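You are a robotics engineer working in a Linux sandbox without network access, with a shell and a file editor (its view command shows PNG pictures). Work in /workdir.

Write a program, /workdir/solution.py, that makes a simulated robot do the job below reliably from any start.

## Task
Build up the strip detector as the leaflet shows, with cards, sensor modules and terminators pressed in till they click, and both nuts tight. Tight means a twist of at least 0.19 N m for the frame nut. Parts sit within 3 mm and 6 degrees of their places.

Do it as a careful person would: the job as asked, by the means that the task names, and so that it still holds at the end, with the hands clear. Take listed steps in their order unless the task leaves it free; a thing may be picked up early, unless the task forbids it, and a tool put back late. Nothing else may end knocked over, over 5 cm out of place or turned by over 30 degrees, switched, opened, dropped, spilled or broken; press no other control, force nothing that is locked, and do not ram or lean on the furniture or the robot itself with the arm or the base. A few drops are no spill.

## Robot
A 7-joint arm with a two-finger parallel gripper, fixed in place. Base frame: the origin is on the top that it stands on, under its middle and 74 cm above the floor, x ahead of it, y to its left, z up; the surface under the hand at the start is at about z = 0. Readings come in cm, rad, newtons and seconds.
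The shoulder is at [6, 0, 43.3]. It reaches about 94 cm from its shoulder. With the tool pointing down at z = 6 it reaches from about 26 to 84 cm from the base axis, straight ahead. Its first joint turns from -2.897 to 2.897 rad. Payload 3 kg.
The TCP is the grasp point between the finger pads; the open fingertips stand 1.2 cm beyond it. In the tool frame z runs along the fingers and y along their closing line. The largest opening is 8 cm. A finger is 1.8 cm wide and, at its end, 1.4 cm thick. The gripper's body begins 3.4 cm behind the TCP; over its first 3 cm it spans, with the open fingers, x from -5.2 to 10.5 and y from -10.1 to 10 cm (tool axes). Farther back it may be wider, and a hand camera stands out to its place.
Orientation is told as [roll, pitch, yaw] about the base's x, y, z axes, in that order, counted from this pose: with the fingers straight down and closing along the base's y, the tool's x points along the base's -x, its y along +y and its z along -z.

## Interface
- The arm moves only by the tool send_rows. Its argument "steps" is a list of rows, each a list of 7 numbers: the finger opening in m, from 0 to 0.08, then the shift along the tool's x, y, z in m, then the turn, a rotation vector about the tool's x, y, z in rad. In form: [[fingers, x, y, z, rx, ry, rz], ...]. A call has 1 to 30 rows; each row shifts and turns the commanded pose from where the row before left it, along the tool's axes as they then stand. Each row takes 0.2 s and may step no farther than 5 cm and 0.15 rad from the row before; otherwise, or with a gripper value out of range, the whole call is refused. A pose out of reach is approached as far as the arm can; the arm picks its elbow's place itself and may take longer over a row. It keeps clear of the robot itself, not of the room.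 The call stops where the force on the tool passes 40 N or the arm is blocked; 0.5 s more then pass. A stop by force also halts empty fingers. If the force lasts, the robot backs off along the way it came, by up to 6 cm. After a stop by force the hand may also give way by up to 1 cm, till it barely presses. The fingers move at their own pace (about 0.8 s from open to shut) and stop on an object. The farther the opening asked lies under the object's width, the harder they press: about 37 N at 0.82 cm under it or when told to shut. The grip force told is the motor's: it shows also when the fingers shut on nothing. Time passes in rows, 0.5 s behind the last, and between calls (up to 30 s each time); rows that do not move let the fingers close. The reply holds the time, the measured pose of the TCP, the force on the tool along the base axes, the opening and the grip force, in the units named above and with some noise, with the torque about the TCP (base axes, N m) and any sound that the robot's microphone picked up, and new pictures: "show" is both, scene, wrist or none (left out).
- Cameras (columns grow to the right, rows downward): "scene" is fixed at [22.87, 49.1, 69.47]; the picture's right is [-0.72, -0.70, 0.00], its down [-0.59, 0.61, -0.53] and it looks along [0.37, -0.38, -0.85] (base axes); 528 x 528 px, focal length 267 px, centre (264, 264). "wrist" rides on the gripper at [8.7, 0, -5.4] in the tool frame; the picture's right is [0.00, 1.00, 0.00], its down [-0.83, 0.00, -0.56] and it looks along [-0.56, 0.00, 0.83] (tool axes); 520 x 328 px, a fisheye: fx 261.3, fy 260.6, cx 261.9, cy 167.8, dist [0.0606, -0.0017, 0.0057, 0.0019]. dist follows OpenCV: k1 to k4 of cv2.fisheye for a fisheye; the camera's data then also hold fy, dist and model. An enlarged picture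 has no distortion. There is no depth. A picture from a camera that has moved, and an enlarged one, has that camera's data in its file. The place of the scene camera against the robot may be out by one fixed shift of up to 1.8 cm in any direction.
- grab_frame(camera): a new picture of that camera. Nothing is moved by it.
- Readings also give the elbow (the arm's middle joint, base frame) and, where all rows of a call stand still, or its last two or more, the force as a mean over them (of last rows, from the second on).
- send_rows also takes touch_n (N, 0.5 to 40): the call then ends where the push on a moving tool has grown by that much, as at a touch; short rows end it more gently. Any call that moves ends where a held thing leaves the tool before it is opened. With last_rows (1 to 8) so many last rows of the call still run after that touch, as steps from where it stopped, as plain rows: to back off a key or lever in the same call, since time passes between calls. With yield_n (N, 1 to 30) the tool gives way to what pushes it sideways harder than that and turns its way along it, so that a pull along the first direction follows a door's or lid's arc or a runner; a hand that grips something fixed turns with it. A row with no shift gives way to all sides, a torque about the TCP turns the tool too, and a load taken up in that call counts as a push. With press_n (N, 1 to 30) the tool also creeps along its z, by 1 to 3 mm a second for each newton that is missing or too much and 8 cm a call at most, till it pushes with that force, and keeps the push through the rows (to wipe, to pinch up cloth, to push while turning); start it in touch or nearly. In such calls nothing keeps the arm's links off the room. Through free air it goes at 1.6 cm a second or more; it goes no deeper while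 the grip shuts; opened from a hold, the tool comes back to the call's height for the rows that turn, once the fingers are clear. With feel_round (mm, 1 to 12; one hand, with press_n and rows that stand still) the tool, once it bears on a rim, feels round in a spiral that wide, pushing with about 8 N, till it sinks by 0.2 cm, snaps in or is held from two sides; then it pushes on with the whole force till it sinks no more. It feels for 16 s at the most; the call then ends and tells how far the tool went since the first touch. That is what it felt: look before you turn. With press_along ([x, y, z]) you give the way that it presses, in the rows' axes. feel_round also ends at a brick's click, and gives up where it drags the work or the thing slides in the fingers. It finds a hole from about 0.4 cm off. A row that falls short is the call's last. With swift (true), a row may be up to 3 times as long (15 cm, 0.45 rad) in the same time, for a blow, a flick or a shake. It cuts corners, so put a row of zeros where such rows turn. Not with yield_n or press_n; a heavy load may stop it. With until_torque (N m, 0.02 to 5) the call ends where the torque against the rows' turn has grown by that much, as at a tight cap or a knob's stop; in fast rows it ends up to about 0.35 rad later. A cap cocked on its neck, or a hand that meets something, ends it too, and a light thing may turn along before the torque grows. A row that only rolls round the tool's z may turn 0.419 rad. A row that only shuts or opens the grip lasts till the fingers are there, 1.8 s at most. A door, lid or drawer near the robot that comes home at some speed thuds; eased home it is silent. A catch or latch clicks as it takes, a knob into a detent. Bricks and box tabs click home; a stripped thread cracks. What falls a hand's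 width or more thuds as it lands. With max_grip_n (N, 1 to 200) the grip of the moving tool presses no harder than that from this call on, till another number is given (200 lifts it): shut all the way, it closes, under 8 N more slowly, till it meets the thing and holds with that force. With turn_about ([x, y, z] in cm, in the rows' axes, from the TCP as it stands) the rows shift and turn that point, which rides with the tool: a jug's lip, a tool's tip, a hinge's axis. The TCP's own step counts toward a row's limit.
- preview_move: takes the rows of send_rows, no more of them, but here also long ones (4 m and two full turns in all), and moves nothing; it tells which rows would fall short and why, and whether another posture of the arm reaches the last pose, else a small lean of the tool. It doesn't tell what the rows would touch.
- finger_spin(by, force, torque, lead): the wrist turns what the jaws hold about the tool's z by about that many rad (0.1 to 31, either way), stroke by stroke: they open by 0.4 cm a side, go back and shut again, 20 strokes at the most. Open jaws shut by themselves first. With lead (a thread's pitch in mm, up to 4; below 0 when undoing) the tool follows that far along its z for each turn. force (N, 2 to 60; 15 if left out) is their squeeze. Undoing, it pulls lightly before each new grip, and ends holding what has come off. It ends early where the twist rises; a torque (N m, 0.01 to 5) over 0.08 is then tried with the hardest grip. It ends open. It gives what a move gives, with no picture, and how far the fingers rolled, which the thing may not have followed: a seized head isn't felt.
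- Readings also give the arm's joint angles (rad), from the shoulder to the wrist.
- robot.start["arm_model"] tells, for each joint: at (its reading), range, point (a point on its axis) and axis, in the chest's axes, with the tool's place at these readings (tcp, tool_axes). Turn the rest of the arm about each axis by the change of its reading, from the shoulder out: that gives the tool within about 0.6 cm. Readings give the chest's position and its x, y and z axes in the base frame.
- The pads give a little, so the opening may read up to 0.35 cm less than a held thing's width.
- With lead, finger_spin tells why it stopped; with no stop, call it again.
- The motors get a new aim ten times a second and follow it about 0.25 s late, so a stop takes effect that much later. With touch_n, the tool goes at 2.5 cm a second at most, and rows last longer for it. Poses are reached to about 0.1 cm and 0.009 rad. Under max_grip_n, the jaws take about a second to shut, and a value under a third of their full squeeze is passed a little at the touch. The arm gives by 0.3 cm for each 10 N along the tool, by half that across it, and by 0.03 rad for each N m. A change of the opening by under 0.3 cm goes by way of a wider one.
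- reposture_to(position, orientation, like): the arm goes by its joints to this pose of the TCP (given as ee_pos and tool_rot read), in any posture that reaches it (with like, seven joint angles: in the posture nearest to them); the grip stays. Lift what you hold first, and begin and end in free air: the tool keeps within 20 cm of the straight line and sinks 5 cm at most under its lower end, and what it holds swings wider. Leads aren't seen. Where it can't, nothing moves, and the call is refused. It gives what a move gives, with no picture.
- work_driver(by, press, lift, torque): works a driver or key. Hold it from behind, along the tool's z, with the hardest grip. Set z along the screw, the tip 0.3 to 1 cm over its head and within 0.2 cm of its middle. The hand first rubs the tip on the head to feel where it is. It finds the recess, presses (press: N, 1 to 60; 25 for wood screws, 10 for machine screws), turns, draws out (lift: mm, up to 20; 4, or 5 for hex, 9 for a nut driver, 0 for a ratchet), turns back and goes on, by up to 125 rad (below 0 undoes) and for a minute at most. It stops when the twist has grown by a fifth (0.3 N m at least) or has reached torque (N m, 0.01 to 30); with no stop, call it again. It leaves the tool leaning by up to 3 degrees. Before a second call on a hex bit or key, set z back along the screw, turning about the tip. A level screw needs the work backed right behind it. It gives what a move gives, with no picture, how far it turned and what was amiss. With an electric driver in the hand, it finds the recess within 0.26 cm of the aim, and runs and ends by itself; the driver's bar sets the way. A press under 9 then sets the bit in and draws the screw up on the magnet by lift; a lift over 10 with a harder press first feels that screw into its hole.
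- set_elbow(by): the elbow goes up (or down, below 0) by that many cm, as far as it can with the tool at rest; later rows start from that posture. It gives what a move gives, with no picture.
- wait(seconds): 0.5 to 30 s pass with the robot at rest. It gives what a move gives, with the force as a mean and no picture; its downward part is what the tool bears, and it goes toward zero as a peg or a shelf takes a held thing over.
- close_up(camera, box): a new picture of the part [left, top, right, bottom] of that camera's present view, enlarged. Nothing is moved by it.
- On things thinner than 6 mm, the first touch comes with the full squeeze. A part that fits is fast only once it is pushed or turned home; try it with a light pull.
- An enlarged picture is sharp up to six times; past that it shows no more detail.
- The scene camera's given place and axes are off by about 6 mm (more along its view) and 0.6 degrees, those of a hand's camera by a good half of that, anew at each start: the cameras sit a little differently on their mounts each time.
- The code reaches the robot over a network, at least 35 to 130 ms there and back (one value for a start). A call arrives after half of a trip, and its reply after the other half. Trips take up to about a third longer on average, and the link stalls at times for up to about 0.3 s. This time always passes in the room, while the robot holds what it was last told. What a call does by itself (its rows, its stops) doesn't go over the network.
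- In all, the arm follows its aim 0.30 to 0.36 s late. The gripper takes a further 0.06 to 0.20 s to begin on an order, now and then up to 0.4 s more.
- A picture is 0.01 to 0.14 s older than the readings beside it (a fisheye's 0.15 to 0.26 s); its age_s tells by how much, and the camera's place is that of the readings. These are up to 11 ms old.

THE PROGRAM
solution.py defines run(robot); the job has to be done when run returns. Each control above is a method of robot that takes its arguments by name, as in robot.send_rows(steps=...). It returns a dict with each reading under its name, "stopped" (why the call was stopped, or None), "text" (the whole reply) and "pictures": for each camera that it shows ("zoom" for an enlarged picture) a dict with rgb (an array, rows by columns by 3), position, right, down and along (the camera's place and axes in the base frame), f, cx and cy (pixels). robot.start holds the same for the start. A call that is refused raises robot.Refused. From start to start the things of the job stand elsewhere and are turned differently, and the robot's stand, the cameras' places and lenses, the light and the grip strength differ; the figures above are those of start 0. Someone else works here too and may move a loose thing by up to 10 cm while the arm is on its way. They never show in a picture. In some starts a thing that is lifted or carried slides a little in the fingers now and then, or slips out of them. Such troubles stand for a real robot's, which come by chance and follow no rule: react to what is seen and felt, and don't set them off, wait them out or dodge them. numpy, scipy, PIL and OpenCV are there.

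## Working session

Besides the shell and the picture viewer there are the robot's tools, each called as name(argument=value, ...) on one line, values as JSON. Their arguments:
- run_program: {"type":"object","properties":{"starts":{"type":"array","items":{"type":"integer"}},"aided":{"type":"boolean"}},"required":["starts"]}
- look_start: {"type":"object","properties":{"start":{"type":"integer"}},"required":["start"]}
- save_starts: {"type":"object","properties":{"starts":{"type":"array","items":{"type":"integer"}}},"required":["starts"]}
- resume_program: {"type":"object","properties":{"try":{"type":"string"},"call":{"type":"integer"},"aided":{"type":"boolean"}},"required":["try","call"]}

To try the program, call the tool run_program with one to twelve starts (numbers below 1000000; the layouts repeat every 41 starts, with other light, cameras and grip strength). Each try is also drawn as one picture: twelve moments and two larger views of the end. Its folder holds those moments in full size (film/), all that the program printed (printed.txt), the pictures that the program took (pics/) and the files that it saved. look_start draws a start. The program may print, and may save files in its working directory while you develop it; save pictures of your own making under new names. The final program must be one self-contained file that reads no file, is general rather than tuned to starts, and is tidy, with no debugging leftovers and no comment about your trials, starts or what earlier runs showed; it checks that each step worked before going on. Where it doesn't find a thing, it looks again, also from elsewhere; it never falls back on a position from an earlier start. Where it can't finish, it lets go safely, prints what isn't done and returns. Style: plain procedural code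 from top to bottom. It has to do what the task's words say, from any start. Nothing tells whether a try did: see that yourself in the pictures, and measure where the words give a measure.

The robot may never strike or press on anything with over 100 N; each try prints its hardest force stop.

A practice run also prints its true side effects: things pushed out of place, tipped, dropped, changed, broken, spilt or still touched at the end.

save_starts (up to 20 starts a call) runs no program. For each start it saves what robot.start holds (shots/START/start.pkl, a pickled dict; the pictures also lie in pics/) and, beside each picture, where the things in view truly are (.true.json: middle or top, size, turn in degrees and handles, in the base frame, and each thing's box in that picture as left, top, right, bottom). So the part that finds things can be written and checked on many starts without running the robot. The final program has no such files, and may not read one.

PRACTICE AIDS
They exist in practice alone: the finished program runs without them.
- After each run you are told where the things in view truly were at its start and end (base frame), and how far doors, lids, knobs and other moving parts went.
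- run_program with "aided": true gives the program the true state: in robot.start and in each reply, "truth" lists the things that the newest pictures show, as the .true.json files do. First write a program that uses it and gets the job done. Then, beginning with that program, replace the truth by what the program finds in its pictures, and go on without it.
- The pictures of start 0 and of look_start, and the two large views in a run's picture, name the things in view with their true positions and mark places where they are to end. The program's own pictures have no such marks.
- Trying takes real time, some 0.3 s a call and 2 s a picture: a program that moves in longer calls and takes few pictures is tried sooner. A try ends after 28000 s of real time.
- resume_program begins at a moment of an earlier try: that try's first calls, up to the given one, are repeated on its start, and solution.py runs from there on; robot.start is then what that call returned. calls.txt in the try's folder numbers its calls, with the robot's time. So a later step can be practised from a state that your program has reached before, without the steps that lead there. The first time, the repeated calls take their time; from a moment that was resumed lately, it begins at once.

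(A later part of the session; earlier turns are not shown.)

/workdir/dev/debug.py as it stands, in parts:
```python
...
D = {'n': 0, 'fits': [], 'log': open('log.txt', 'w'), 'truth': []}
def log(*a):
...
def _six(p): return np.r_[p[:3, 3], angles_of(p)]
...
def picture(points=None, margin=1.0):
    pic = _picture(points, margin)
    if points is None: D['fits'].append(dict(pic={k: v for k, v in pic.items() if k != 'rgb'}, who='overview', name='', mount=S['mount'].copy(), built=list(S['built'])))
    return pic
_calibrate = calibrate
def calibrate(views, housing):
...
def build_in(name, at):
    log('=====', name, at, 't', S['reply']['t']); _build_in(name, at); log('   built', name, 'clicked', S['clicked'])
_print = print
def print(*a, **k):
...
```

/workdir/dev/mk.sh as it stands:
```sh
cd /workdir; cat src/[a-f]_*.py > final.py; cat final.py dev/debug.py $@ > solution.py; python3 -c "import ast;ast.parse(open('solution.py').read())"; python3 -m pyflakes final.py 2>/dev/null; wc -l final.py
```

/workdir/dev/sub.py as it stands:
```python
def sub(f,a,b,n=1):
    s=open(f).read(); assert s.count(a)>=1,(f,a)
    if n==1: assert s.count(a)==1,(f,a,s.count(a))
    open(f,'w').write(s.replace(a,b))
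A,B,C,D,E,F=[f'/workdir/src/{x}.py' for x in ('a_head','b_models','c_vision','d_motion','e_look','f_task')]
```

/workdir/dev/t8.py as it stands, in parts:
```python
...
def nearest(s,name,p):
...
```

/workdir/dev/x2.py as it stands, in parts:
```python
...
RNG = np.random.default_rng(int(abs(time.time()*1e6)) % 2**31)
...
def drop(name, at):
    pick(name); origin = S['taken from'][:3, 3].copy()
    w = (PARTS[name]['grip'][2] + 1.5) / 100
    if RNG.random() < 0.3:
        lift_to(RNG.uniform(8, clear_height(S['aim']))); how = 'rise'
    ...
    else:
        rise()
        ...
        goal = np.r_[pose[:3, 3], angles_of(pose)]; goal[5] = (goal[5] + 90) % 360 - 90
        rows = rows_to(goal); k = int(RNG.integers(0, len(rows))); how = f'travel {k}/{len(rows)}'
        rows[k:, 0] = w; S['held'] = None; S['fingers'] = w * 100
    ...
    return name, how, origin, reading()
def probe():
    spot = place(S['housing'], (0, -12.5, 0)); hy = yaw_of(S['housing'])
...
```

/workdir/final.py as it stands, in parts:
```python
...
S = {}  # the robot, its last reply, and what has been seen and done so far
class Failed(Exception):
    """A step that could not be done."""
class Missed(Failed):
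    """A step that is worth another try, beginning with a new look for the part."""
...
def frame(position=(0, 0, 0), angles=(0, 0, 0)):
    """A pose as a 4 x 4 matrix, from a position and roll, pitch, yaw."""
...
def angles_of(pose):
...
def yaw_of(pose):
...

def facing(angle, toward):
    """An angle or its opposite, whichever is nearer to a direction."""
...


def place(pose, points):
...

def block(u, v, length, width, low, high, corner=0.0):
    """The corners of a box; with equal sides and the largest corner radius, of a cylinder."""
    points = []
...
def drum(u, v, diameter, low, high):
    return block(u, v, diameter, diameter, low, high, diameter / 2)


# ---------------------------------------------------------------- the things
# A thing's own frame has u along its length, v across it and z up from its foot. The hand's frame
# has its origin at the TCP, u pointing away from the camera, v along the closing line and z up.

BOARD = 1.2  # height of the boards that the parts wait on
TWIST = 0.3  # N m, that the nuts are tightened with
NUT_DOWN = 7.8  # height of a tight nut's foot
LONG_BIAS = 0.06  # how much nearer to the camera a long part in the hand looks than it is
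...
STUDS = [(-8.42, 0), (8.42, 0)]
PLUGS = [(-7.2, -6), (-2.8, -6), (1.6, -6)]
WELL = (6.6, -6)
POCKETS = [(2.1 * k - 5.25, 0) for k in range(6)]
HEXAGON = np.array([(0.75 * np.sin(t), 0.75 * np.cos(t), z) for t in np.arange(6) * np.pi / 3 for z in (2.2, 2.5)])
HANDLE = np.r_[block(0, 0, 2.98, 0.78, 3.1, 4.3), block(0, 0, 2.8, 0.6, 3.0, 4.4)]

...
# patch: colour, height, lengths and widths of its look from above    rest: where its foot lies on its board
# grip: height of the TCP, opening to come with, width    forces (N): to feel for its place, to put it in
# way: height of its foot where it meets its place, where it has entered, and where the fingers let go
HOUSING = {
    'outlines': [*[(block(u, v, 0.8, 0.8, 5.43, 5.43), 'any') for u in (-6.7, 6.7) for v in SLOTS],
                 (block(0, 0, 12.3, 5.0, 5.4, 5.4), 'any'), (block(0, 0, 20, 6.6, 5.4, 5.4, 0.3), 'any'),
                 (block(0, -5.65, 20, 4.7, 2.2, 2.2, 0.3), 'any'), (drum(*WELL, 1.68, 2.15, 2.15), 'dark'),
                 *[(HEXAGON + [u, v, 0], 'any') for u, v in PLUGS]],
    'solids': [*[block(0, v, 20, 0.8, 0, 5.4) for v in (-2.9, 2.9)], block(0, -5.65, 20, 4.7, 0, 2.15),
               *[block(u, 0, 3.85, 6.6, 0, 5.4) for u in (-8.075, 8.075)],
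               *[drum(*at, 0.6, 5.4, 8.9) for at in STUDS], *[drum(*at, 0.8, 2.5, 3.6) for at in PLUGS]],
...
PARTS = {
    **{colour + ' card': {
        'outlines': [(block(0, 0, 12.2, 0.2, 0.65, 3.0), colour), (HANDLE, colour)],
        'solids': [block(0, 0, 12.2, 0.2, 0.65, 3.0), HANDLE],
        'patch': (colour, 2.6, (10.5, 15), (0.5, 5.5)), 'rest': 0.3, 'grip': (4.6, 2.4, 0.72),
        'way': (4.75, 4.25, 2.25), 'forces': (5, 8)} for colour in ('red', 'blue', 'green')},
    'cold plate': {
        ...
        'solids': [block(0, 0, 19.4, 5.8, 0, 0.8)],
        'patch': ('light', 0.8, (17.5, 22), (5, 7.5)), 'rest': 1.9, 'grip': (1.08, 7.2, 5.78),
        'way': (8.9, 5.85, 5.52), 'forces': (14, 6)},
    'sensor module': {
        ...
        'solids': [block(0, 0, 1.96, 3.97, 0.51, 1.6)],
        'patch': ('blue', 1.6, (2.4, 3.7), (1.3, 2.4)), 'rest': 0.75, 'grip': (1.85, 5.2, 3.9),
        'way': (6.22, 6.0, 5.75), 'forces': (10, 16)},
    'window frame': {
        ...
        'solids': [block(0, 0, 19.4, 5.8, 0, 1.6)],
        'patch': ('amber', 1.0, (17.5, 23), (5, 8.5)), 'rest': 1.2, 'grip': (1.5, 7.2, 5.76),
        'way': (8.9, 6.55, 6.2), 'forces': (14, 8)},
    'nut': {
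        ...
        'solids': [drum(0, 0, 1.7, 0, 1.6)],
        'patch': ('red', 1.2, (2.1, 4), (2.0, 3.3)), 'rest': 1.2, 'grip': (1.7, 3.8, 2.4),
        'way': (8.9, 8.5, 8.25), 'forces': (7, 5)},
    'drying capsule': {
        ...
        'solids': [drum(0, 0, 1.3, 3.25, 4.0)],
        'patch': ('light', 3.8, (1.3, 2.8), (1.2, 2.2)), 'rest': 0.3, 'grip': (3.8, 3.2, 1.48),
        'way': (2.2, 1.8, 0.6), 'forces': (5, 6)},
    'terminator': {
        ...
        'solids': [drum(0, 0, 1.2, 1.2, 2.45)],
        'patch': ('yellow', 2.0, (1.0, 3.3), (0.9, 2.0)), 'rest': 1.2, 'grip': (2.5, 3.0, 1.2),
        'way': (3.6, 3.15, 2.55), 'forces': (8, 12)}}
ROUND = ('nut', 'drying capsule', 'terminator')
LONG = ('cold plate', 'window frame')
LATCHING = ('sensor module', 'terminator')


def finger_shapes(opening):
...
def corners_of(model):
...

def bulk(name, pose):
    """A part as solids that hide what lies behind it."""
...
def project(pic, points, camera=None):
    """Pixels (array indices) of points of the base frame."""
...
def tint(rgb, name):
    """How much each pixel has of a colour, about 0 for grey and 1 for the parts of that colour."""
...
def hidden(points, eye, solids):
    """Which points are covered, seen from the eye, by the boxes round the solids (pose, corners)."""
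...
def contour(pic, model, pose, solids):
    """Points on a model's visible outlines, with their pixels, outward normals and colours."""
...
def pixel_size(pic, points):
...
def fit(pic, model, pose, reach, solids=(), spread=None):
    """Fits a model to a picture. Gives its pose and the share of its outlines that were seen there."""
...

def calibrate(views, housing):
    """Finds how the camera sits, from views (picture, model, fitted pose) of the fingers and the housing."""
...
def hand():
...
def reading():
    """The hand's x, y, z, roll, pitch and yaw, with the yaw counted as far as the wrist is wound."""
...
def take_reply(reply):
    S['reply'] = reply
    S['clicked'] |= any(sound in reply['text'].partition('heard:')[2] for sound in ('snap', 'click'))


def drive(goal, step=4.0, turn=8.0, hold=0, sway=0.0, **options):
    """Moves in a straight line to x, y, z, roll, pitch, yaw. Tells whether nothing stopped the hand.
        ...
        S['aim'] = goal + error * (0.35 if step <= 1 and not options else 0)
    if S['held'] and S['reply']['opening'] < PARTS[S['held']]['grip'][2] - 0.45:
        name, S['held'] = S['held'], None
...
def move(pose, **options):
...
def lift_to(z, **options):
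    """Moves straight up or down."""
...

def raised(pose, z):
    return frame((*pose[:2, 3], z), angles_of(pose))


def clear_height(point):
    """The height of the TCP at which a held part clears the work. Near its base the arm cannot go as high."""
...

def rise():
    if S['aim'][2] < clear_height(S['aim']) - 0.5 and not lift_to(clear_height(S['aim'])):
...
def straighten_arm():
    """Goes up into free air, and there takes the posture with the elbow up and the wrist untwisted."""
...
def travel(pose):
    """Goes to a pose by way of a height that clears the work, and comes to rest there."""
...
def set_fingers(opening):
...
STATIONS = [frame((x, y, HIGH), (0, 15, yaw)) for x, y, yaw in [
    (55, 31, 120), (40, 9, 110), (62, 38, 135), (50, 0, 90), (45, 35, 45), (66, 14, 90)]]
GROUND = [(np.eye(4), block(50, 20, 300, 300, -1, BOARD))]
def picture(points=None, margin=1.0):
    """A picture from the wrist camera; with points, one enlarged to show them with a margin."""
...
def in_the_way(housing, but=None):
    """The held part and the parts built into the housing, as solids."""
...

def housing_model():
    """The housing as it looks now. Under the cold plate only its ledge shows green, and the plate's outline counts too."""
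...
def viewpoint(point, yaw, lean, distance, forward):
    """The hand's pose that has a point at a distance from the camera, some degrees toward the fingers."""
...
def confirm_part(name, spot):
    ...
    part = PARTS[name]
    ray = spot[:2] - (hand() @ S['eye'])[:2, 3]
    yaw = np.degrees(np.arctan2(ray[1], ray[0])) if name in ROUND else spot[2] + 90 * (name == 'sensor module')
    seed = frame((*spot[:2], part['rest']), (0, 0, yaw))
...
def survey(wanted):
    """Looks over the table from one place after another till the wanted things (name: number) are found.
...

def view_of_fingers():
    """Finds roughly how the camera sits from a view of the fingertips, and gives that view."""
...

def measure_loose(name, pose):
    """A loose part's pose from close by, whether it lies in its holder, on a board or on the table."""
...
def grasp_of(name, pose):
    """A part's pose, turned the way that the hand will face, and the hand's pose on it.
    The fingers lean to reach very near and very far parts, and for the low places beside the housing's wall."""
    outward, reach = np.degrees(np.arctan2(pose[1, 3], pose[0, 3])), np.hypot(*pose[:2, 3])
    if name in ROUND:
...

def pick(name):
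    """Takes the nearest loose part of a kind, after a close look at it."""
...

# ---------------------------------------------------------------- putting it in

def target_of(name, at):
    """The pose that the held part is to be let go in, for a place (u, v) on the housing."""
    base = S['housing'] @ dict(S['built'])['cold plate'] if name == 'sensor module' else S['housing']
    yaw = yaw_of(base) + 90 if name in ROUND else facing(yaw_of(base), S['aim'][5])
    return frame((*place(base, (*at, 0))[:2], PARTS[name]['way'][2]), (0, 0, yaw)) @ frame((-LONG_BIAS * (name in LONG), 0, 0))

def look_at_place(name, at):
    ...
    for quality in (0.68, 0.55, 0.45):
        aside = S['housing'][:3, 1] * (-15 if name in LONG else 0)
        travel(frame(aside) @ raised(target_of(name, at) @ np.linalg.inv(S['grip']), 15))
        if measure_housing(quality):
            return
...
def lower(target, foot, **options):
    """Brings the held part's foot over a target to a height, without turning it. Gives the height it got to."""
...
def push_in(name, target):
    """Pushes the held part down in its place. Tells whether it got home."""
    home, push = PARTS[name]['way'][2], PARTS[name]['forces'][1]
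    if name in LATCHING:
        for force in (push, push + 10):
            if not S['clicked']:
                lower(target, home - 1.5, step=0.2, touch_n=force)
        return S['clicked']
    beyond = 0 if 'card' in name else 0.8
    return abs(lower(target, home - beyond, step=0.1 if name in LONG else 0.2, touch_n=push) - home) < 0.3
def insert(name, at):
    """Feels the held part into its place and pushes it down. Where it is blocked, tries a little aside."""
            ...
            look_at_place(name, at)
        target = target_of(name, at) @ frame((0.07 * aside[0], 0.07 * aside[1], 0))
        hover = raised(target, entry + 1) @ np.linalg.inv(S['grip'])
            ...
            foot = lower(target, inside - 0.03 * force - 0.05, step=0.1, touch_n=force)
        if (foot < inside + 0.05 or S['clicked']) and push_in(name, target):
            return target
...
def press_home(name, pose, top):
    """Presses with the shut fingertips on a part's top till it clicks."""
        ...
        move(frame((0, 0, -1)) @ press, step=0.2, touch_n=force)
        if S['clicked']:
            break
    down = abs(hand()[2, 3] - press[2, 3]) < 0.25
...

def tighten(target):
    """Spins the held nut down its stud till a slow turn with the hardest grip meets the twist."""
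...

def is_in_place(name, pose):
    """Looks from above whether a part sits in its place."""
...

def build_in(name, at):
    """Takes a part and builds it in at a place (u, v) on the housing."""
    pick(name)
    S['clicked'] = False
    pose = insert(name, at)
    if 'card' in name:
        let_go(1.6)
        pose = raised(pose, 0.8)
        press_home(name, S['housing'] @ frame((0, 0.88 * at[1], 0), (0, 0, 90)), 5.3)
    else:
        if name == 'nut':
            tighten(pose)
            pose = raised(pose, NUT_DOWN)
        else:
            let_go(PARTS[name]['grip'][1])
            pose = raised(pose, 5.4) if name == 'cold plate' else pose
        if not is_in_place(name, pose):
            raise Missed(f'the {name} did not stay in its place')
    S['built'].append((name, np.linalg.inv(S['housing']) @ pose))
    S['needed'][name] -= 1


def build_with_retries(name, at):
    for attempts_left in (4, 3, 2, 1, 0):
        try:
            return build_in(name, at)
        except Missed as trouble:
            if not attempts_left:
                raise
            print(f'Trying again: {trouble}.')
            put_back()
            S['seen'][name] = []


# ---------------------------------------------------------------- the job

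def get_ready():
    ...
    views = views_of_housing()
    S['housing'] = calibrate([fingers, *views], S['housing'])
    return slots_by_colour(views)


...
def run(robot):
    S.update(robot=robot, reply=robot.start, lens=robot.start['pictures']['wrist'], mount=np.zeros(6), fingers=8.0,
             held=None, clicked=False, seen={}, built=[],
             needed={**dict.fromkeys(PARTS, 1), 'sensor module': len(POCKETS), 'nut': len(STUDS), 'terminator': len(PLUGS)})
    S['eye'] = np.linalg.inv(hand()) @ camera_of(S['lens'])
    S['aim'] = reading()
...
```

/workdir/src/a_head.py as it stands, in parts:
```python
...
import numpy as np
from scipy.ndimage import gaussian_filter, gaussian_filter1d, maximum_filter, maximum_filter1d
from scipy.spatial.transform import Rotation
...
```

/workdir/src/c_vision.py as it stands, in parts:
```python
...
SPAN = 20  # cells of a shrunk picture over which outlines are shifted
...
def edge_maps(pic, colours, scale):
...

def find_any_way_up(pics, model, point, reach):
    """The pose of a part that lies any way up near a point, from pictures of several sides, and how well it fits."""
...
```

```bash
cd /workdir; cp -r src src_v3b; python3 - <<'E'
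exec(open('dev/sub.py').read())
sub(A,'from scipy.ndimage import gaussian_filter, gaussian_filter1d, maximum_filter, maximum_filter1d','from scipy.ndimage import gaussian_filter, gaussian_filter1d, map_coordinates, maximum_filter, maximum_filter1d')
sub(A,'''def facing(angle, toward):''','''def tilt_of(pose):
    """How far a pose's z axis leans toward x, counted all the way round."""
    return np.degrees(np.arctan2(pose[0, 2], pose[2, 2]))


def bearing(direction):
    return np.degrees(np.arctan2(direction[1], direction[0]))


def facing(angle, toward):''')
sub(A,'''def block(u, v,''','''def raised(pose, z):
    return frame((*pose[:2, 3], z), angles_of(pose))


def block(u, v,''')
sub(D,'''def raised(pose, z):
    return frame((*pose[:2, 3], z), angles_of(pose))


''','')
sub(A,'''    return block(u, v, diameter, diameter, low, high, diameter / 2)
''','''    return block(u, v, diameter, diameter, low, high, diameter / 2)


def gap(pose, corners, other_pose, other_corners):
    """How far another solid keeps from the box round a solid at least; below 0 where it may reach into it."""
    other = place(np.linalg.inv(pose) @ other_pose, other_corners)
    return np.maximum(other.min(0) - corners.max(0), corners.min(0) - other.max(0)).max()
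''')

# ---- models
sub(B,'''TWIST = 0.3  # N m, that the nuts are tightened with
''','''TWISTS = (0.3, 0.3, 0.3, 0.25, 0.25, 0.22, 0.2)  # N m, for one go at a nut after another: a weak grip slips early
''')
sub(B,'''# grip: height of the TCP, opening to come with, width    forces (N): to feel for its place, to put it in
# way: height of its foot where it meets its place, where it has entered, and where the fingers let go
''','''# grip: height of the TCP, opening to come with    hold: its widths along u and v, and the height they are at
# way: height of its foot where it meets its place, where it has entered, and where the fingers let go
# forces (N): to feel for its place, to put it in
# blots: the colours that give it away however it lies, and their size in pixels    attitudes: how it may lie
''')
sub(B,'''HANDLE = np.r_''','''ROLLING = [0], range(0, 181, 18), range(0, 360, 20)  # rolls, pitches and yaws
FLAT = (-10, 0, 10), range(-15, 16, 5), range(0, 180, 5)
HANDLE = np.r_''')
sub(B,'''block(0, -5.65, 20, 4.7, 0, 2.15),
''','''block(0, -5.65, 20, 4.7, 0, 2.15), block(0, 3.9, 20, 1.2, 0, 4.8),
''')
sub(B,''''rest': 0.3, 'grip': (4.6, 2.4, 0.72),
        'way': (4.75, 4.25, 2.25), 'forces': (5, 8)} for''',''''rest': 0.3, 'grip': (4.6, 2.4), 'hold': (2.95, 0.72, 4.1),
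        'way': (4.75, 4.25, 2.25), 'forces': (5, 8), 'blots': ([colour], 7),
        'attitudes': (range(0, 180, 15), range(-60, 61, 10), range(0, 360, 10))} for''')
sub(B,''''grip': (1.08, 7.2, 5.78),
        'way': (8.9, 5.85, 5.52), 'forces': (14, 6)},''',''''grip': (1.08, 7.2), 'hold': (19.4, 5.78, 0.48),
        'way': (8.9, 5.85, 5.52), 'forces': (14, 6), 'blots': (['light', 'dark'], 3), 'attitudes': FLAT},''')
sub(B,''''grip': (1.85, 5.2, 3.9),
        'way': (6.22, 6.0, 5.75), 'forces': (10, 16)},''',''''grip': (1.85, 5.2), 'hold': (1.92, 3.9, 1.15),
        'way': (6.22, 6.0, 5.75), 'forces': (10, 16), 'blots': (['dark', 'light', 'blue'], 2.5),
        'attitudes': (range(-60, 91, 30), range(0, 360, 20), range(0, 180, 15))},''')
sub(B,''''grip': (1.5, 7.2, 5.76),
        'way': (8.9, 6.55, 6.2), 'forces': (14, 8)},''',''''grip': (1.5, 7.2), 'hold': (19.4, 5.76, 0.9),
        'way': (8.9, 6.55, 6.2), 'forces': (14, 8), 'blots': (['amber'], 10), 'attitudes': FLAT},''')
sub(B,''''grip': (1.7, 3.8, 2.4),
        'way': (8.9, 8.5, 8.25), 'forces': (7, 5)},''',''''grip': (1.7, 3.8), 'hold': (2.4, 2.4, 1.2),
        'way': (8.9, 8.5, 8.25), 'forces': (7, 5), 'blots': (['red'], 4), 'attitudes': ROLLING},''')
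sub(B,''''grip': (3.8, 3.2, 1.48),
        'way': (2.2, 1.8, 0.6), 'forces': (5, 6)},''',''''grip': (3.8, 3.2), 'hold': (1.48, 1.48, 2.4),
        'way': (2.2, 1.8, 0.6), 'forces': (5, 6), 'blots': (['amber', 'light'], 3), 'attitudes': ROLLING},''')
sub(B,''''grip': (2.5, 3.0, 1.2),
        'way': (3.6, 3.15, 2.55), 'forces': (8, 12)}}''',''''grip': (2.5, 3.0), 'hold': (1.2, 1.2, 1.9),
        'way': (3.6, 3.15, 2.55), 'forces': (8, 12), 'blots': (['yellow'], 2.5), 'attitudes': ROLLING}}''')
sub(B,'''LATCHING = ('sensor module', 'terminator')
''','''LATCHING = ('sensor module', 'terminator')
HAND_BODY = [block(0, 0, 6.4, 20.2, 3.4, 12), block(-2.65, 0, 15.7, 9, 4.5, 12)]
''')
sub(B,'''def bulk(name, pose):''','''def middle_of(model):
    return (corners_of(model).min(0) + corners_of(model).max(0)) / 2


def length_of(model):
    return np.ptp(corners_of(model), axis=0).max()


def bulk(name, pose):''')

# ---- vision
s=open(C).read()
a=s.index('def find_any_way_up'); b=s.index('def calibrate')
s=s[:a]+'''def find_any_way_up(pics, model, point, reach, solids):
    """The pose of a part that lies any way up near a point, from pictures of several sides, and how well it fits."""
    middle, cell, above = middle_of(model), 0.14 + 0.025 * length_of(model), point + [0, 0, 60]
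    steps = np.arange(-reach, reach + cell, cell)
    grid = point + np.stack(np.meshgrid(steps, steps, steps), -1).reshape(-1, 3)
    free = ~hidden(grid, above, solids) & (grid[:, 2] > 0)
    views = []
    for pic in pics:
        scale = pixel_size(pic, point[None])[0] / cell
        shifts = np.rint((project(pic, grid) - project(pic, point)) * scale).astype(int).clip(-SPAN, SPAN) + SPAN
        views.append((pic, scale, edge_maps(pic, {colour for _, colour in model['outlines']}, scale), shifts @ [1, 2 * SPAN + 1]))
    guesses = []
    for angles in itertools.product(*model['attitudes']):
        pose, total = frame(point, angles) @ frame(-middle), np.zeros(len(grid))
        for pic, scale, maps, shifts in views:
            _, pixels, normals, colours = contour(pic, model, pose, ())
            ways = np.rint(np.arctan2(normals[:, 1], normals[:, 0]) * 6 / np.pi).astype(int) % 12
            score = sum((maps[colour, way][y:y + 2 * SPAN + 1, x:x + 2 * SPAN + 1]
                         for (x, y), colour, way in zip((pixels * scale).astype(int), colours, ways)), np.zeros((2 * SPAN + 1,) * 2))
            total += free * score.ravel()[shifts] / (len(pixels) + 15)
        guesses.append((total.max(), frame(grid[total.argmax()] - point) @ pose))
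    tried, fits = [], []
    for _, pose in sorted(guesses, key=lambda guess: -guess[0]):
        if len(tried) < 20 and all(up @ pose[:3, 2] < 0.97 for up in tried):
            tried.append(pose[:3, 2])
            pose, quality = refine(pics, model, pose, solids, pose, np.array([1, 1, 1, 20, 20, 20]),
                                   (cell, cell, 0.7 * cell, 0.15, 0.1, 0.06, 0.04, 0.04))
            shown = sum(len(contour(pic, model, pose, solids)[0]) for pic in pics)
            quality *= shown > 30 and not hidden(place(pose, [middle]), above, solids)[0]
            fits.append(((quality - 0.6) * (shown + 1), pose, quality))
    return max(fits, key=lambda found: found[0])[1:]


'''+s[b:]
s=s.rstrip('\n')+'''


def blots(pics, colour, size):
    """Points over the table at which the pictures agree on a blot of a colour, each with its clearness."""
    grid = np.stack(np.meshgrid(np.arange(15, 90, 0.4), np.arange(-25, 60, 0.4), np.arange(0.5, 9.5, 0.7)), -1)
    total, count = 0, 0
    for pic in pics:
        level = tint(pic['rgb'], colour)
        level = gaussian_filter(level, size) - gaussian_filter(level, 2 * size)
        level = map_coordinates(np.log(level.clip(0.02)), project(pic, grid).T[::-1], order=1, cval=np.nan).T
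        total, count = total + np.nan_to_num(level), count + np.isfinite(level)
    clearness = np.exp((total + np.log(0.05)) / (count + 1))
    peaks = (clearness == maximum_filter(clearness, (7, 7, 9))) & (clearness > 0.055)
    return np.c_[grid[peaks], clearness[peaks]]
'''
open(C,'w').write(s)

# ---- motion
sub(D,'''    S['clicked'] |= any(sound in reply['text'].partition('heard:')[2] for sound in ('snap', 'click'))
''','''    S['heard'] += reply['text'].partition('heard:')[2].partition('\\n')[0]


def clicked():
    return 'snap' in S['heard'] or 'click' in S['heard']
''')
sub(D,"S['reply']['opening'] < PARTS[S['held']]['grip'][2] - 0.45","S['reply']['opening'] < S['width'] - 0.45")
sub(D,'''def rise():''','''def easy_attitude(point):
    """The hand's pose at a point, facing outward and leaning as suits the arm's reach there."""
    return frame(point, (0, np.interp(np.hypot(*point[:2]), [26, 36, 76, 87], [20, 0, 0, -15]), bearing(point)))


def rise():''')

# ---- looking
sub(E,'''def housing_model():''','''def known_things():
    """The housing and all parts whose places are known, as solids."""
    loose = [solid for name in PARTS for pose in S['seen'][name] for solid in bulk(name, pose)]
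    return [(S['housing'], corners) for corners in HOUSING['solids']] + in_the_way(S['housing']) + loose


def housing_model():''')
sub(E,'''    ray = spot[:2] - (hand() @ S['eye'])[:2, 3]
    yaw = np.degrees(np.arctan2(ray[1], ray[0])) if name in ROUND else''','''    yaw = bearing(spot[:2] - (hand() @ S['eye'])[:2, 3]) if name in ROUND else''')
sub(E,'''def view_of_fingers():''','''def locate(name, point):
    """Looks from three sides for a part that lies any way up near a point. Gives its pose and how well it fits."""
    reach, pics = 1.5 + 0.35 * length_of(PARTS[name]), []
    rise()
    S['fingers'] = 8.0
    for turn in (-30, 40, 110):
        with suppress(Failed):
            travel(easy_attitude(point) @ viewpoint((0, 0, 0), turn, 0, 26, 28))
        pics.append(picture(point[None], reach + length_of(PARTS[name]) / 2))
    return find_any_way_up(pics, PARTS[name], point, reach, known_things())


def find_stray(name):
    """The pose of a part that has fallen or been moved. Its last place and blots of its colours tell where to look."""
    pics = []
    rise()
    S['fingers'] = 8.0
    for station in STATIONS:
        travel(station)
        pics.append(picture())
    colours, size = PARTS[name]['blots']
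    spots = np.vstack([blots(pics, colour, size) for colour in colours])
    covers = [(pose, np.array([corners.min(0) - 0.5, corners.max(0) + 0.5])) for pose, corners in known_things()]
    u, v, _ = place(np.linalg.inv(S['housing']), spots[:, :3]).T
    spots = spots[(v < 9 + 0.18 * np.abs(u)) & ~hidden(spots[:, :3], place(S['housing'], (0, 0, 200)), covers)]
    last = S['last place'].get(name)
    if last is not None:
        spots[:, 3] /= 1 + np.linalg.norm(spots[:, :3] - last, axis=1) / 30
        spots = np.vstack([spots, [*last, 0.1]])
    tried, best = [], (None, 0.7)
    for point in spots[np.argsort(-spots[:, 3]), :3]:
        if best[1] < 0.83 and len(tried) < 8 and all(np.linalg.norm(point - other) > 2 for other in tried):
            tried.append(point)
            best = max(best, locate(name, point), key=lambda found: found[1])
    if best[0] is None:
        survey({name: S['needed'][name]})
        raise Missed(f'the {name} was not found')
    return best[0]


def view_of_fingers():''')
s=open(E).read()
a=s.index('def measure_loose')
s=s[:a]+'''def measure_loose(name, pose, needed):
    """A loose part's pose from close by, whether it stands in its holder, on a board or on the table."""
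    part, turn = PARTS[name], 0 if name in ROUND else 3
    pic = picture(place(pose, corners_of(part)))
    fits = []
    for foot in {part['rest'], BOARD, 0}:
        step = abs(foot - pose[2, 3])
        found, quality = fit(pic, part, raised(pose, foot), [0.8 + step / 2, 0.8 + step / 2, 0, 0, 0, turn], GROUND,
                             [1, 1, 0.015, 3 * ('card' in name), 0, turn])
        fits.append((found, quality - 0.06 * (step > 0.3)))
    pose, quality = max(fits, key=lambda found: found[1])
    if quality < needed:
        raise Missed(f'the {name} was no longer in its place')
    return pose


def held_by_ends():
    return abs(S['grip'][1, 0]) > 0.7


def measure_held():
    """Measures how the part sits in the fingers; it may have slid or tipped since it was gripped."""
    name = S['held']
    if name in ROUND or name == 'sensor module':
        reach, spread = np.array([[0.2, 0.1, 0.7, 0, 0, 0], [0.04, 0.3, 0.5, 0.3, 0.7, name not in ROUND]])
    else:
        reach, spread = np.array([[0.2, 0.1, 0.7, 0, 5, 0], [0.5, 0.3, 0.5, 0.5, 5, 1]])
    order = [1, 0, 2, 4, 3, 5] if held_by_ends() else range(6)
    seed = hand() @ S['first grip']
    pose, quality = fit(picture(place(seed, corners_of(PARTS[name]))), PARTS[name], seed, reach[order], (), spread[order])
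    if quality > 0.5:
        S['grip'] = np.linalg.inv(hand()) @ pose
'''
open(E,'w').write(s)

# ---- task
s=open(F).read()
a=s.index('def pick(name)'); b=s.index('# ---------------------------------------------------------------- putting it in')
s=s[:a]+'''def close_on(name, pose, grasp, width, short=0.35):
    """Comes down on a part with the open fingers, or stops a little short at a touch, and grips it."""
    move(frame((0, 0, 2)) @ grasp, step=0.7)
    if not move(grasp, step=0.5, touch_n=8):
        move(grasp, step=0.2, touch_n=8)
    if hand()[2, 3] > grasp[2, 3] + short:
        raise Missed(f'the fingers met something on the way to the {name}')
    opening = S['fingers']
    set_fingers(0)
    if abs(S['reply']['opening'] - width) > short:
        set_fingers(opening)
        raise Missed(f'the fingers did not get hold of the {name}')
    local, held_at = np.linalg.inv(hand()) @ pose, np.array([0, 0, PARTS[name]['hold'][2]])
    turn = -90 if name not in ROUND and abs(local[1, 0]) > 0.7 else 0
    grip = frame(place(local, held_at) * [1, 0, 1], (0, tilt_of(local), 0)) @ frame(-held_at, (0, 0, turn))
    S.update({'held': name, 'grip': grip, 'first grip': grip, 'width': width, 'gripped at': hand()})


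def approach(grasp, opening):
    """Brings the open fingers over a grasp, with the arm in a posture that leaves room to move."""
    rise()
    S['fingers'] = opening
    swivel, _, twist, bend = S['reply']['joint angles'][2:6]
    if abs(swivel) > 0.5 or abs(twist) > 0.8 or bend < 0:
        straighten_arm()
    travel(frame((0, 0, 4)) @ grasp)


def let_go(opening):
    S['held'] = None
    set_fingers(opening)


def put_back():
    """Sets the held part, if there is one, down where it was taken from."""
    if S['held']:
        with suppress(Missed):
            travel(frame((0, 0, 3)) @ S['gripped at'])
            move(frame((0, 0, -0.3)) @ S['gripped at'], step=0.2, touch_n=8)
            let_go(S['width'] + 1.3)


def is_free(grasp, opening, solids):
    """Whether the hand keeps clear of solids there."""
    return all(max(gap(grasp, shape, *solid), gap(*solid, grasp, shape)) > -0.1
               for shape in finger_shapes(opening) + HAND_BODY for solid in solids)


def stands_ready(name, pose):
    """Whether a part stands upright in its holder, on a board or on the table, with room for the usual grasp."""
    on_its_foot = pose[2, 2] > 0.99 and min(abs(pose[2, 3] - foot) for foot in (PARTS[name]['rest'], BOARD, 0)) < 0.3
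    return on_its_foot and is_free(grasp_of(name, pose)[1], PARTS[name]['grip'][1], known_things())


def grasp_on_stray(name, pose):
    """The free grasp on a part, as it lies, that does most to set it upright, and the part's width there.

    Only over the free table before the housing is there room for the hand to lean far."""
    *widths, height = PARTS[name]['hold']
    point, floor = place(pose, (0, 0, height)), place(pose, corners_of(PARTS[name]))[:, 2].min()
    easy, ways = easy_attitude(point), []
    for turn, lean in itertools.product(range(0, 360, 10 if name in ROUND else 90), (0, 10, -10, 20, -20, 35, 52)):
        line = (pose @ frame(angles=(0, 0, turn)))[:3, 1]
        yaw, width = bearing(line) % 360 - 90, widths[turn % 180 == 0]
        roomy = np.linalg.norm(point - S['free table'][:3, 3]) < 7 and abs(yaw - yaw_of(S['free table']) + 90) < 40
        if abs(line[2]) < 0.6 and -80 < yaw < 170 and width < 7 and (roomy or lean <= 20):
            grasp = frame(point, (0, lean, yaw)) @ frame((0, 0, 0.6))
            grasp[2, 3] = max(grasp[2, 3], floor - 0.15 - (finger_shapes(0)[0] @ grasp[2, :3]).min())
            tilt = abs(tilt_of(np.linalg.inv(grasp) @ pose))
            cost = (270 * round(tilt / 90) + 10 * max(0, abs(tilt - 90 * round(tilt / 90)) - 38) + 100 * abs(line[2])
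                    + np.degrees(np.arccos(min(1, grasp[:3, 2] @ easy[:3, 2]))) + 0.1 * abs(yaw - yaw_of(easy) - 45)
                    + 40 * (width != widths[1]) + 150 * sum(np.abs(grasp - other).max() < 0.3 for other in S['missed']))
            ways.append((cost, grasp, width))
    solids = known_things() + bulk(name, pose)
    for room in (1.2, 0.6):
        for _, grasp, width in sorted(ways, key=lambda way: way[0]):
            if is_free(grasp, width + room, solids):
                return grasp, width, width + room
    raise Missed(f'the fingers have no room to take the {name}')


def set_down_turned():
    """Sets the held part down on the free table, as near to upright as the hand can lean. Gives where it is.

    A part that stays on its side is laid with its top away from the housing, if the lean allows."""
    name, tilt = S['held'], tilt_of(S['grip'])
    aim = 90 * round(tilt / 90) or np.copysign(90, tilt) * ('card' in name)
    lean = np.clip(aim - tilt, -35, 45)
    pose = S['free table'] @ frame(angles=(0, lean, -90 if (lean if abs(lean) > 15 else aim) > 0 else 90))
    height = -place(pose @ S['grip'], corners_of(PARTS[name]))[:, 2].min()
    travel(raised(pose, height + 2.5))
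    move(raised(pose, height - 1), step=0.15, touch_n=3)
    S['last place'][name] = place(hand() @ S['grip'], middle_of(PARTS[name]))
    let_go(S['width'] + 1.5)
    lift_to(S['aim'][2] + 3, step=1.0)
    return S['last place'][name]


def retrieve(name):
    """Finds a stray part and turns it over till it stands ready; gives its pose then.

    Cards and long parts are not stood up: they stay in the hand once it can bring them upright."""
    pose = find_stray(name)
    for _ in range(8):
        S['last place'][name] = place(pose, middle_of(PARTS[name]))
        if stands_ready(name, pose):
            return pose
        grasp, width, opening = grasp_on_stray(name, pose)
        S['missed'].append(grasp)
        approach(grasp, opening)
        close_on(name, pose, grasp, width, short=0.6)
        S['missed'].pop()
        lift_to(S['aim'][2] + 3, step=0.5)
        if name in LONG or 'card' in name and (25 < tilt_of(S['grip']) < 47 or not held_by_ends()):
            return pose
        pose, quality = locate(name, set_down_turned())
        if quality < 0.75:
            break
    raise Missed(f'the {name} did not come to stand upright')


def pick(name):
    """Takes a loose part of a kind after a close look at it: a stray one first, else the nearest."""
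    stray = len(S['seen'][name]) < S['needed'][name]
    S['seen'][name].sort(key=lambda pose: np.hypot(*pose[:2, 3]))
    pose = retrieve(name) if stray else S['seen'][name].pop(0)
    S['last place'][name] = place(pose, middle_of(PARTS[name]))
    if not S['held']:
        pose, grasp = grasp_of(name, pose)
        approach(grasp, PARTS[name]['grip'][1])
        close_on(name, *grasp_of(name, measure_loose(name, pose, 0.6 if stray else 0.78)), PARTS[name]['hold'][1])
        lift_to(S['aim'][2] + 2, step=0.5)


'''+s[b:]
open(F,'w').write(s)
sub(F,"outward, reach = np.degrees(np.arctan2(pose[1, 3], pose[0, 3])), np.hypot(*pose[:2, 3])","outward, reach = bearing(pose[:, 3]), np.hypot(*pose[:2, 3])")
sub(F,"facing(yaw_of(base), S['aim'][5])\n","facing(yaw_of(base), bearing(base[:, 3]))\n")
sub(F,'''    return frame((*place(base, (*at, 0))[:2], PARTS[name]['way'][2]), (0, 0, yaw)) @ frame((-LONG_BIAS * (name in LONG), 0, 0))''',
'''    home = PARTS[name]['way'][2] + 0.75 * held_by_ends()
    return frame((*place(base, (*at, 0))[:2], home), (0, 0, yaw)) @ frame((-LONG_BIAS * (name in LONG), 0, 0))''')
sub(F,'''        aside = S['housing'][:3, 1] * (-15 if name in LONG else 0)
        travel(frame(aside) @ raised(target_of(name, at) @ np.linalg.inv(S['grip']), 15))
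''','''        over = frame(S['housing'][:3, 1] * (-15 if name in LONG else 0)) @ target_of(name, at) @ np.linalg.inv(S['grip'])
        travel(frame((*over[:2, 3], 15), angles_of(over).clip([-5, -15, -180], 180)))
''')
sub(F,'''    home, push = PARTS[name]['way'][2], PARTS[name]['forces'][1]
    if name in LATCHING:
        for force in (push, push + 10):
            if not S['clicked']:
                lower(target, home - 1.5, step=0.2, touch_n=force)
        return S['clicked']
''','''    home, push = target[2, 3], PARTS[name]['forces'][1]
    if name in LATCHING:
        for force in (push, push + 10):
            if not clicked():
                lower(target, home - 1.5, step=0.2, touch_n=force)
        if not clicked():
            measure_held()
        return clicked() or (hand() @ S['grip'])[2, 3] < home + 0.12
''')
sub(F,'''        target = target_of(name, at) @ frame((0.07 * aside[0], 0.07 * aside[1], 0))''',
'''        target = target_of(name, at) @ frame((0.07 * aside[1], 0.12 * aside[0], 0) if held_by_ends() else (0.07 * aside[0], 0.07 * aside[1], 0))''')
sub(F,"if (foot < inside + 0.05 or S['clicked']) and push_in","if (foot < inside + (0.6 if name in LONG else 0.05) or clicked()) and push_in")
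sub(F,"        if S['clicked']:\n            break","        if clicked():\n            break")
s=open(F).read()
a=s.index('def tighten'); b=s.index('def is_in_place')
s=s[:a]+'''def press_again(name, pose):
    """Grips a part that has come loose in its place and pushes it home."""
    pose, grasp = grasp_of(name, pose)
    approach(grasp, PARTS[name]['grip'][1])
    close_on(name, pose, grasp, PARTS[name]['hold'][1])
    S['heard'] = ''
    home = push_in(name, pose)
    let_go(PARTS[name]['grip'][1])
    if not home:
        raise Failed(f'a {name} came loose and could not be pressed home')


def tighten():
    """Spins the held nut down its stud till a slow turn with the hardest grip meets the twist."""
    (height, opening), S['held'] = PARTS['nut']['grip'], None
    for twist in TWISTS:
        take_reply(S['robot'].finger_spin(by=31, lead=1, torque=twist))
        S['aim'], S['fingers'] = reading(), opening
        grasp = np.r_[S['aim'][:2], max(S['aim'][2], NUT_DOWN + height), 0, 0, yaw_of(S['housing']) + 90]
        drive(grasp, hold=2)
        set_fingers(0)
        if abs(S['reply']['opening'] - S['width']) > 0.35:
            set_fingers(opening)
            raise Missed('the nut came off its stud')
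        tight = not drive(grasp - [0, 0, 0, 0, 0, 40], turn=2, until_torque=twist)
        set_fingers(opening)
        drive(grasp)
        if tight:
            return
    raise Failed('a nut did not get tight')


'''+s[b:]
a=s.index('def build_in'); b=s.index('# ---------------------------------------------------------------- the job')
s=s[:a]+'''def build_in(name, at):
    """Takes a part and builds it in at a place (u, v) on the housing."""
    pick(name)
    S['heard'] = ''
    pose = insert(name, at)
    S['last place'][name] = place(pose, middle_of(PARTS[name]))
    if 'card' in name:
        let_go(S['width'] + 0.9)
        press_home(name, S['housing'] @ frame((0, 0.88 * at[1], 0), (0, 0, 90)), 5.3)
    elif name == 'nut':
        tighten()
    else:
        let_go(PARTS[name]['grip'][1])
    pose = raised(pose, 0.8 if 'card' in name else {'nut': NUT_DOWN, 'cold plate': 5.4}.get(name, pose[2, 3]))
    if 'card' not in name and not is_in_place(name, pose):
        raise (Failed if name == 'nut' or name in LATCHING else Missed)(f'the {name} is not in its place')
    if 'pop' in S['heard']:
        for other, seat in S['built']:
            if other == name and np.linalg.norm((S['housing'] @ seat - pose)[:2, 3]) < 5:
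                press_again(name, S['housing'] @ seat)
    S['built'].append((name, np.linalg.inv(S['housing']) @ pose))
    S['needed'][name] -= 1


def build_with_retries(name, at):
    for attempts_left in range(5, -1, -1):
        try:
            return build_in(name, at)
        except Missed as trouble:
            if not attempts_left:
                raise
            print(f'Trying again: {trouble}.')
            put_back()


'''+s[b:]
open(F,'w').write(s)
sub(F,'''    S['housing'] = calibrate([fingers, *views], S['housing'])
''','''    S['housing'] = calibrate([fingers, *views], S['housing'])
    S['free table'] = S['housing'] @ frame((0, -18, 0))
''')
sub(F,"held=None, clicked=False, seen={}, built=[],","held=None, heard='', seen={}, built=[], missed=[],")
sub(F,"    S['eye'] = np","    S['last place'] = {}\n    S['eye'] = np")
E
sed -i "s/'clicked', S\['clicked'\]/'heard', S['heard']/" dev/debug.py; sh dev/mk.sh; grep -n "grip'\]\[2\]\|'clicked'\|taken from\|TWIST\b" final.py
```

```text
1206 final.py
895:    """Sets the held part, if there is one, down where it was taken from."""
```

```bash
cd /workdir; python3 - <<'E'
exec(open('dev/sub.py').read())
G='dev/debug.py'
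sub(G,'''_calibrate = calibrate''','''_find_any = find_any_way_up
def find_any_way_up(pics, model, point, reach, solids):
    t0 = time.process_time(); out, q = _find_any(pics, model, point, reach, solids)
    name = next(k for k, m in PARTS.items() if m is model); mid = place(out, (0, 0, corners_of(model)[:, 2].max() / 2))
    log(f"   ANY#{len(D['fits'])} {name} near {point} q={q:.2f} mid={mid} tilt={np.degrees(np.arccos(out[2,2])):.0f} at={_six(out)} cpu={time.process_time()-t0:.0f}")
    for pic in pics:
        D['fits'].append(dict(pic={k: v for k, v in pic.items() if k != 'rgb'}, who='any', name=name, point=point, reach=reach, solids=list(solids), out=out, q=q, mount=S['mount'].copy(), opening=S['reply']['opening']))
    for t in D['truth']:
        if name.split()[-1] in t['name'] and (name.split()[0] in t['name'] or 'card' not in name) and np.linalg.norm(np.array(t['centre']) - point) < 8:
            log('      truth', t['name'], t['centre'], t['yaw'], t['tilt'], t['foot_top_z'])
    return out, q
_gos = grasp_on_stray
def grasp_on_stray(name, pose):
    out = _gos(name, pose); log('   GRASP', _six(out[0]), out[1:], 'phi %.0f' % tilt_of(np.linalg.inv(out[0]) @ pose)); return out
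_calibrate = calibrate''')
sub(G,"""mount=S['mount'].copy(), built=list(S['built'])))
""","""mount=S['mount'].copy(), built=list(S['built']), truth=D['truth'], seen={k: list(v) for k, v in S['seen'].items()}, housing=S.get('housing'), last=dict(S['last place'])))
""")
s=open('dev/x2.py').read()
s=s[:s.index('def probe')].replace("origin = S['taken from'][:3, 3].copy()","origin = S['gripped at'][:3, 3].copy()").replace("PARTS[name]['grip'][2] + 1.5","S['width'] + 1.5").replace('RNG.random() < 0.3','RNG.random() < 0.4').replace("facing(yaw_of(base), S['aim'][5])","yaw_of(base)").replace("int(RNG.integers(0, len(rows)))","int(RNG.integers(0, max(1, len(rows) - 3)))")
open('dev/xd.py','w').write(s)
open('dev/x3.py','w').write('''
def attempt(f, *a):
    try: f(*a); return True
    except Failed as e:
        log('GAVE UP', a, e); print('GAVE UP', a[0], e); put_back(); return False
def fetch(name):
    for k in range(3):
        try: pick(name); return log('FETCHED', name, 't', S['reply']['t'])
        except Missed as e: log('PRINT again', e); put_back()
    raise Failed('not fetched')
def drop_held(name, at):
    global pick
    keep, pick = pick, lambda name: None
    try: drop(name, at)
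    finally: pick = keep
def places_in_order(slots):
    mode = int(sum(S['lens']['position']) * 1000 + S['lens']['f'] * 1000) % 3
    log('MODE', mode); print('MODE', mode)
    if mode == 0:
        for colour, v in slots.items():
            if not (attempt(drop, colour + ' card', (0, v)) and attempt(build_with_retries, colour + ' card', (0, v))): break
    if mode == 1:
        name = 'sensor module'
        for k in range(3):
            if not (attempt(drop, name, POCKETS[5]) and attempt(fetch, name)): break
            travel(frame((*place(S['housing'], (-8 + 8 * k, 9, 0))[:2], 2.2), (0, 0, 45))); let_go(5.2); S['needed'][name] -= 1
            S['built'].append(('sensor module', np.linalg.inv(S['housing']) @ raised(hand(), 0)))
    if mode == 2:
        for name, at in (('drying capsule', WELL), ('terminator', PLUGS[0]), ('terminator', PLUGS[1])):
            if not (attempt(drop, name, at) and attempt(build_with_retries, name, at)): break
        attempt(drop, 'nut', STUDS[0]) and attempt(fetch, 'nut')
    return []
''')
E
sh dev/mk.sh dev/xd.py dev/x3.py; cd dev; cat > y5.py <<'E'
import pickle,sys,time
exec(open('/workdir/final.py').read()); np.set_printoptions(precision=2,suppress=True)
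def six(F): return np.r_[F[:3,3],angles_of(F)]
S.update(housing=frame((45,23,0),(0,0,45)),built=[],held=None,seen={k:[] for k in PARTS},missed=[]); S['free table']=S['housing']@frame((0,-18,0))
for name,ang in [('sensor module',(0,180,30)),('sensor module',(0,90,130)),('sensor module',(0,37,70)),('sensor module',(90,0,70)),('red card',(84,0,20)),('red card',(52,10,100)),('nut',(0,180,0)),('terminator',(0,92,200)),('drying capsule',(0,90,10)),('window frame',(0,12,40))]:
    pose=frame((66,30,0),ang); print(name,ang)
    for k in range(7):
        pose[2,3]-=place(pose,corners_of(PARTS[name]))[:,2].min()
        if stands_ready(name,pose): print('   ready'); break
        t=time.time(); grasp,w,o=grasp_on_stray(name,pose)
        local, held_at = np.linalg.inv(grasp) @ pose, np.array([0, 0, PARTS[name]['hold'][2]])
        turn = -90 if name not in ROUND and abs(local[1, 0]) > 0.7 else 0
        S['grip']=frame(place(local, held_at) * [1, 0, 1], (0, tilt_of(local), 0)) @ frame(-held_at, (0, 0, turn))
        tilt=tilt_of(S['grip']); print('   grasp',six(grasp),w,o,'phi %.0f'%tilt,'%.1fs'%(time.time()-t),end=' ')
        if name in LONG or 'card' in name and (25 < tilt < 47 or not held_by_ends()): print('direct', six(frame((0,0,3),(0,0,45))@np.linalg.inv(S['grip']))); break
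        aim = 90 * round(tilt / 90) or np.copysign(90, tilt) * ('card' in name)
        lean = np.clip(aim - tilt, -35, 45)
        p = S['free table'] @ frame(angles=(0, lean, -90 if (lean if abs(lean) > 15 else aim) > 0 else 90))
        h=-place(p @ S['grip'], corners_of(PARTS[name]))[:, 2].min(); print('down',six(p)[4:],'h %.2f'%h)
        pose=p@frame(angles=(0,aim-tilt-lean,0))@S['grip']
E
python3 y5.py
```

```text
1206 final.py
sensor module (0, 180, 30)
   grasp [66.   30.    1.09  0.    0.   30.  ] 3.9 5.1 phi 180 0.0s down [  0. -45.] h 1.09
   grasp [ 58.06   9.94   1.35   0.    52.   -45.  ] 3.9 5.1 phi 128 0.0s down [-35. 135.] h 1.52
   grasp [ 57.12  10.88   1.58   0.     0.   135.  ] 3.9 5.1 phi 90 0.0s down [ -0. -45.] h 1.58
   grasp [ 58.06   9.94   1.35   0.    52.   -45.  ] 3.9 5.1 phi 38 0.0s down [-35. 135.] h 1.63
   ready
sensor module (0, 90, 130)
   grasp [ 65.26  30.88   1.58   0.     0.   130.  ] 3.9 5.1 phi 90 0.0s down [  0. -45.] h 1.58
   grasp [ 58.06   9.94   1.35   0.    52.   -45.  ] 3.9 5.1 phi 38 0.0s down [-35. 135.] h 1.63
   ready
sensor module (0, 37, 70)
   grasp [66.24 30.65  1.75  0.    0.   70.  ] 3.9 5.1 phi 37 0.0s down [-35. 135.] h 1.63
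   ready
sensor module (90, 0, 70)
   grasp [ 67.08  29.61   2.58   0.     0.   -20.  ] 1.92 3.12 phi 90 0.0s down [  0. -45.] h 2.58
   grasp [ 58.06   9.94   2.35   0.    52.   -45.  ] 1.92 3.12 phi 38 0.0s down [-35. 135.] h 1.67
   ready
red card (84, 0, 20)
   grasp [ 67.39  26.17   1.09   0.     0.   110.  ] 2.95 4.15 phi -84 0.0s down [ -6. 135.] h 0.99
   grasp [ 58.02   9.98   1.35   0.    52.   -45.  ] 2.95 4.15 phi 38 0.0s direct [  0.68  -0.68   7.57   0.   -38.   135.  ]
red card (52, 10, 100)Traceback (most recent call last):
  File "/workdir/dev/y5.py", line 10, in <module>
    t=time.time(); grasp,w,o=grasp_on_stray(name,pose)
                             ~~~~~~~~~~~~~~^^^^^^^^^^^
  File "<string>", line 939, in grasp_on_stray
Missed: the fingers have no room to take the red card
```

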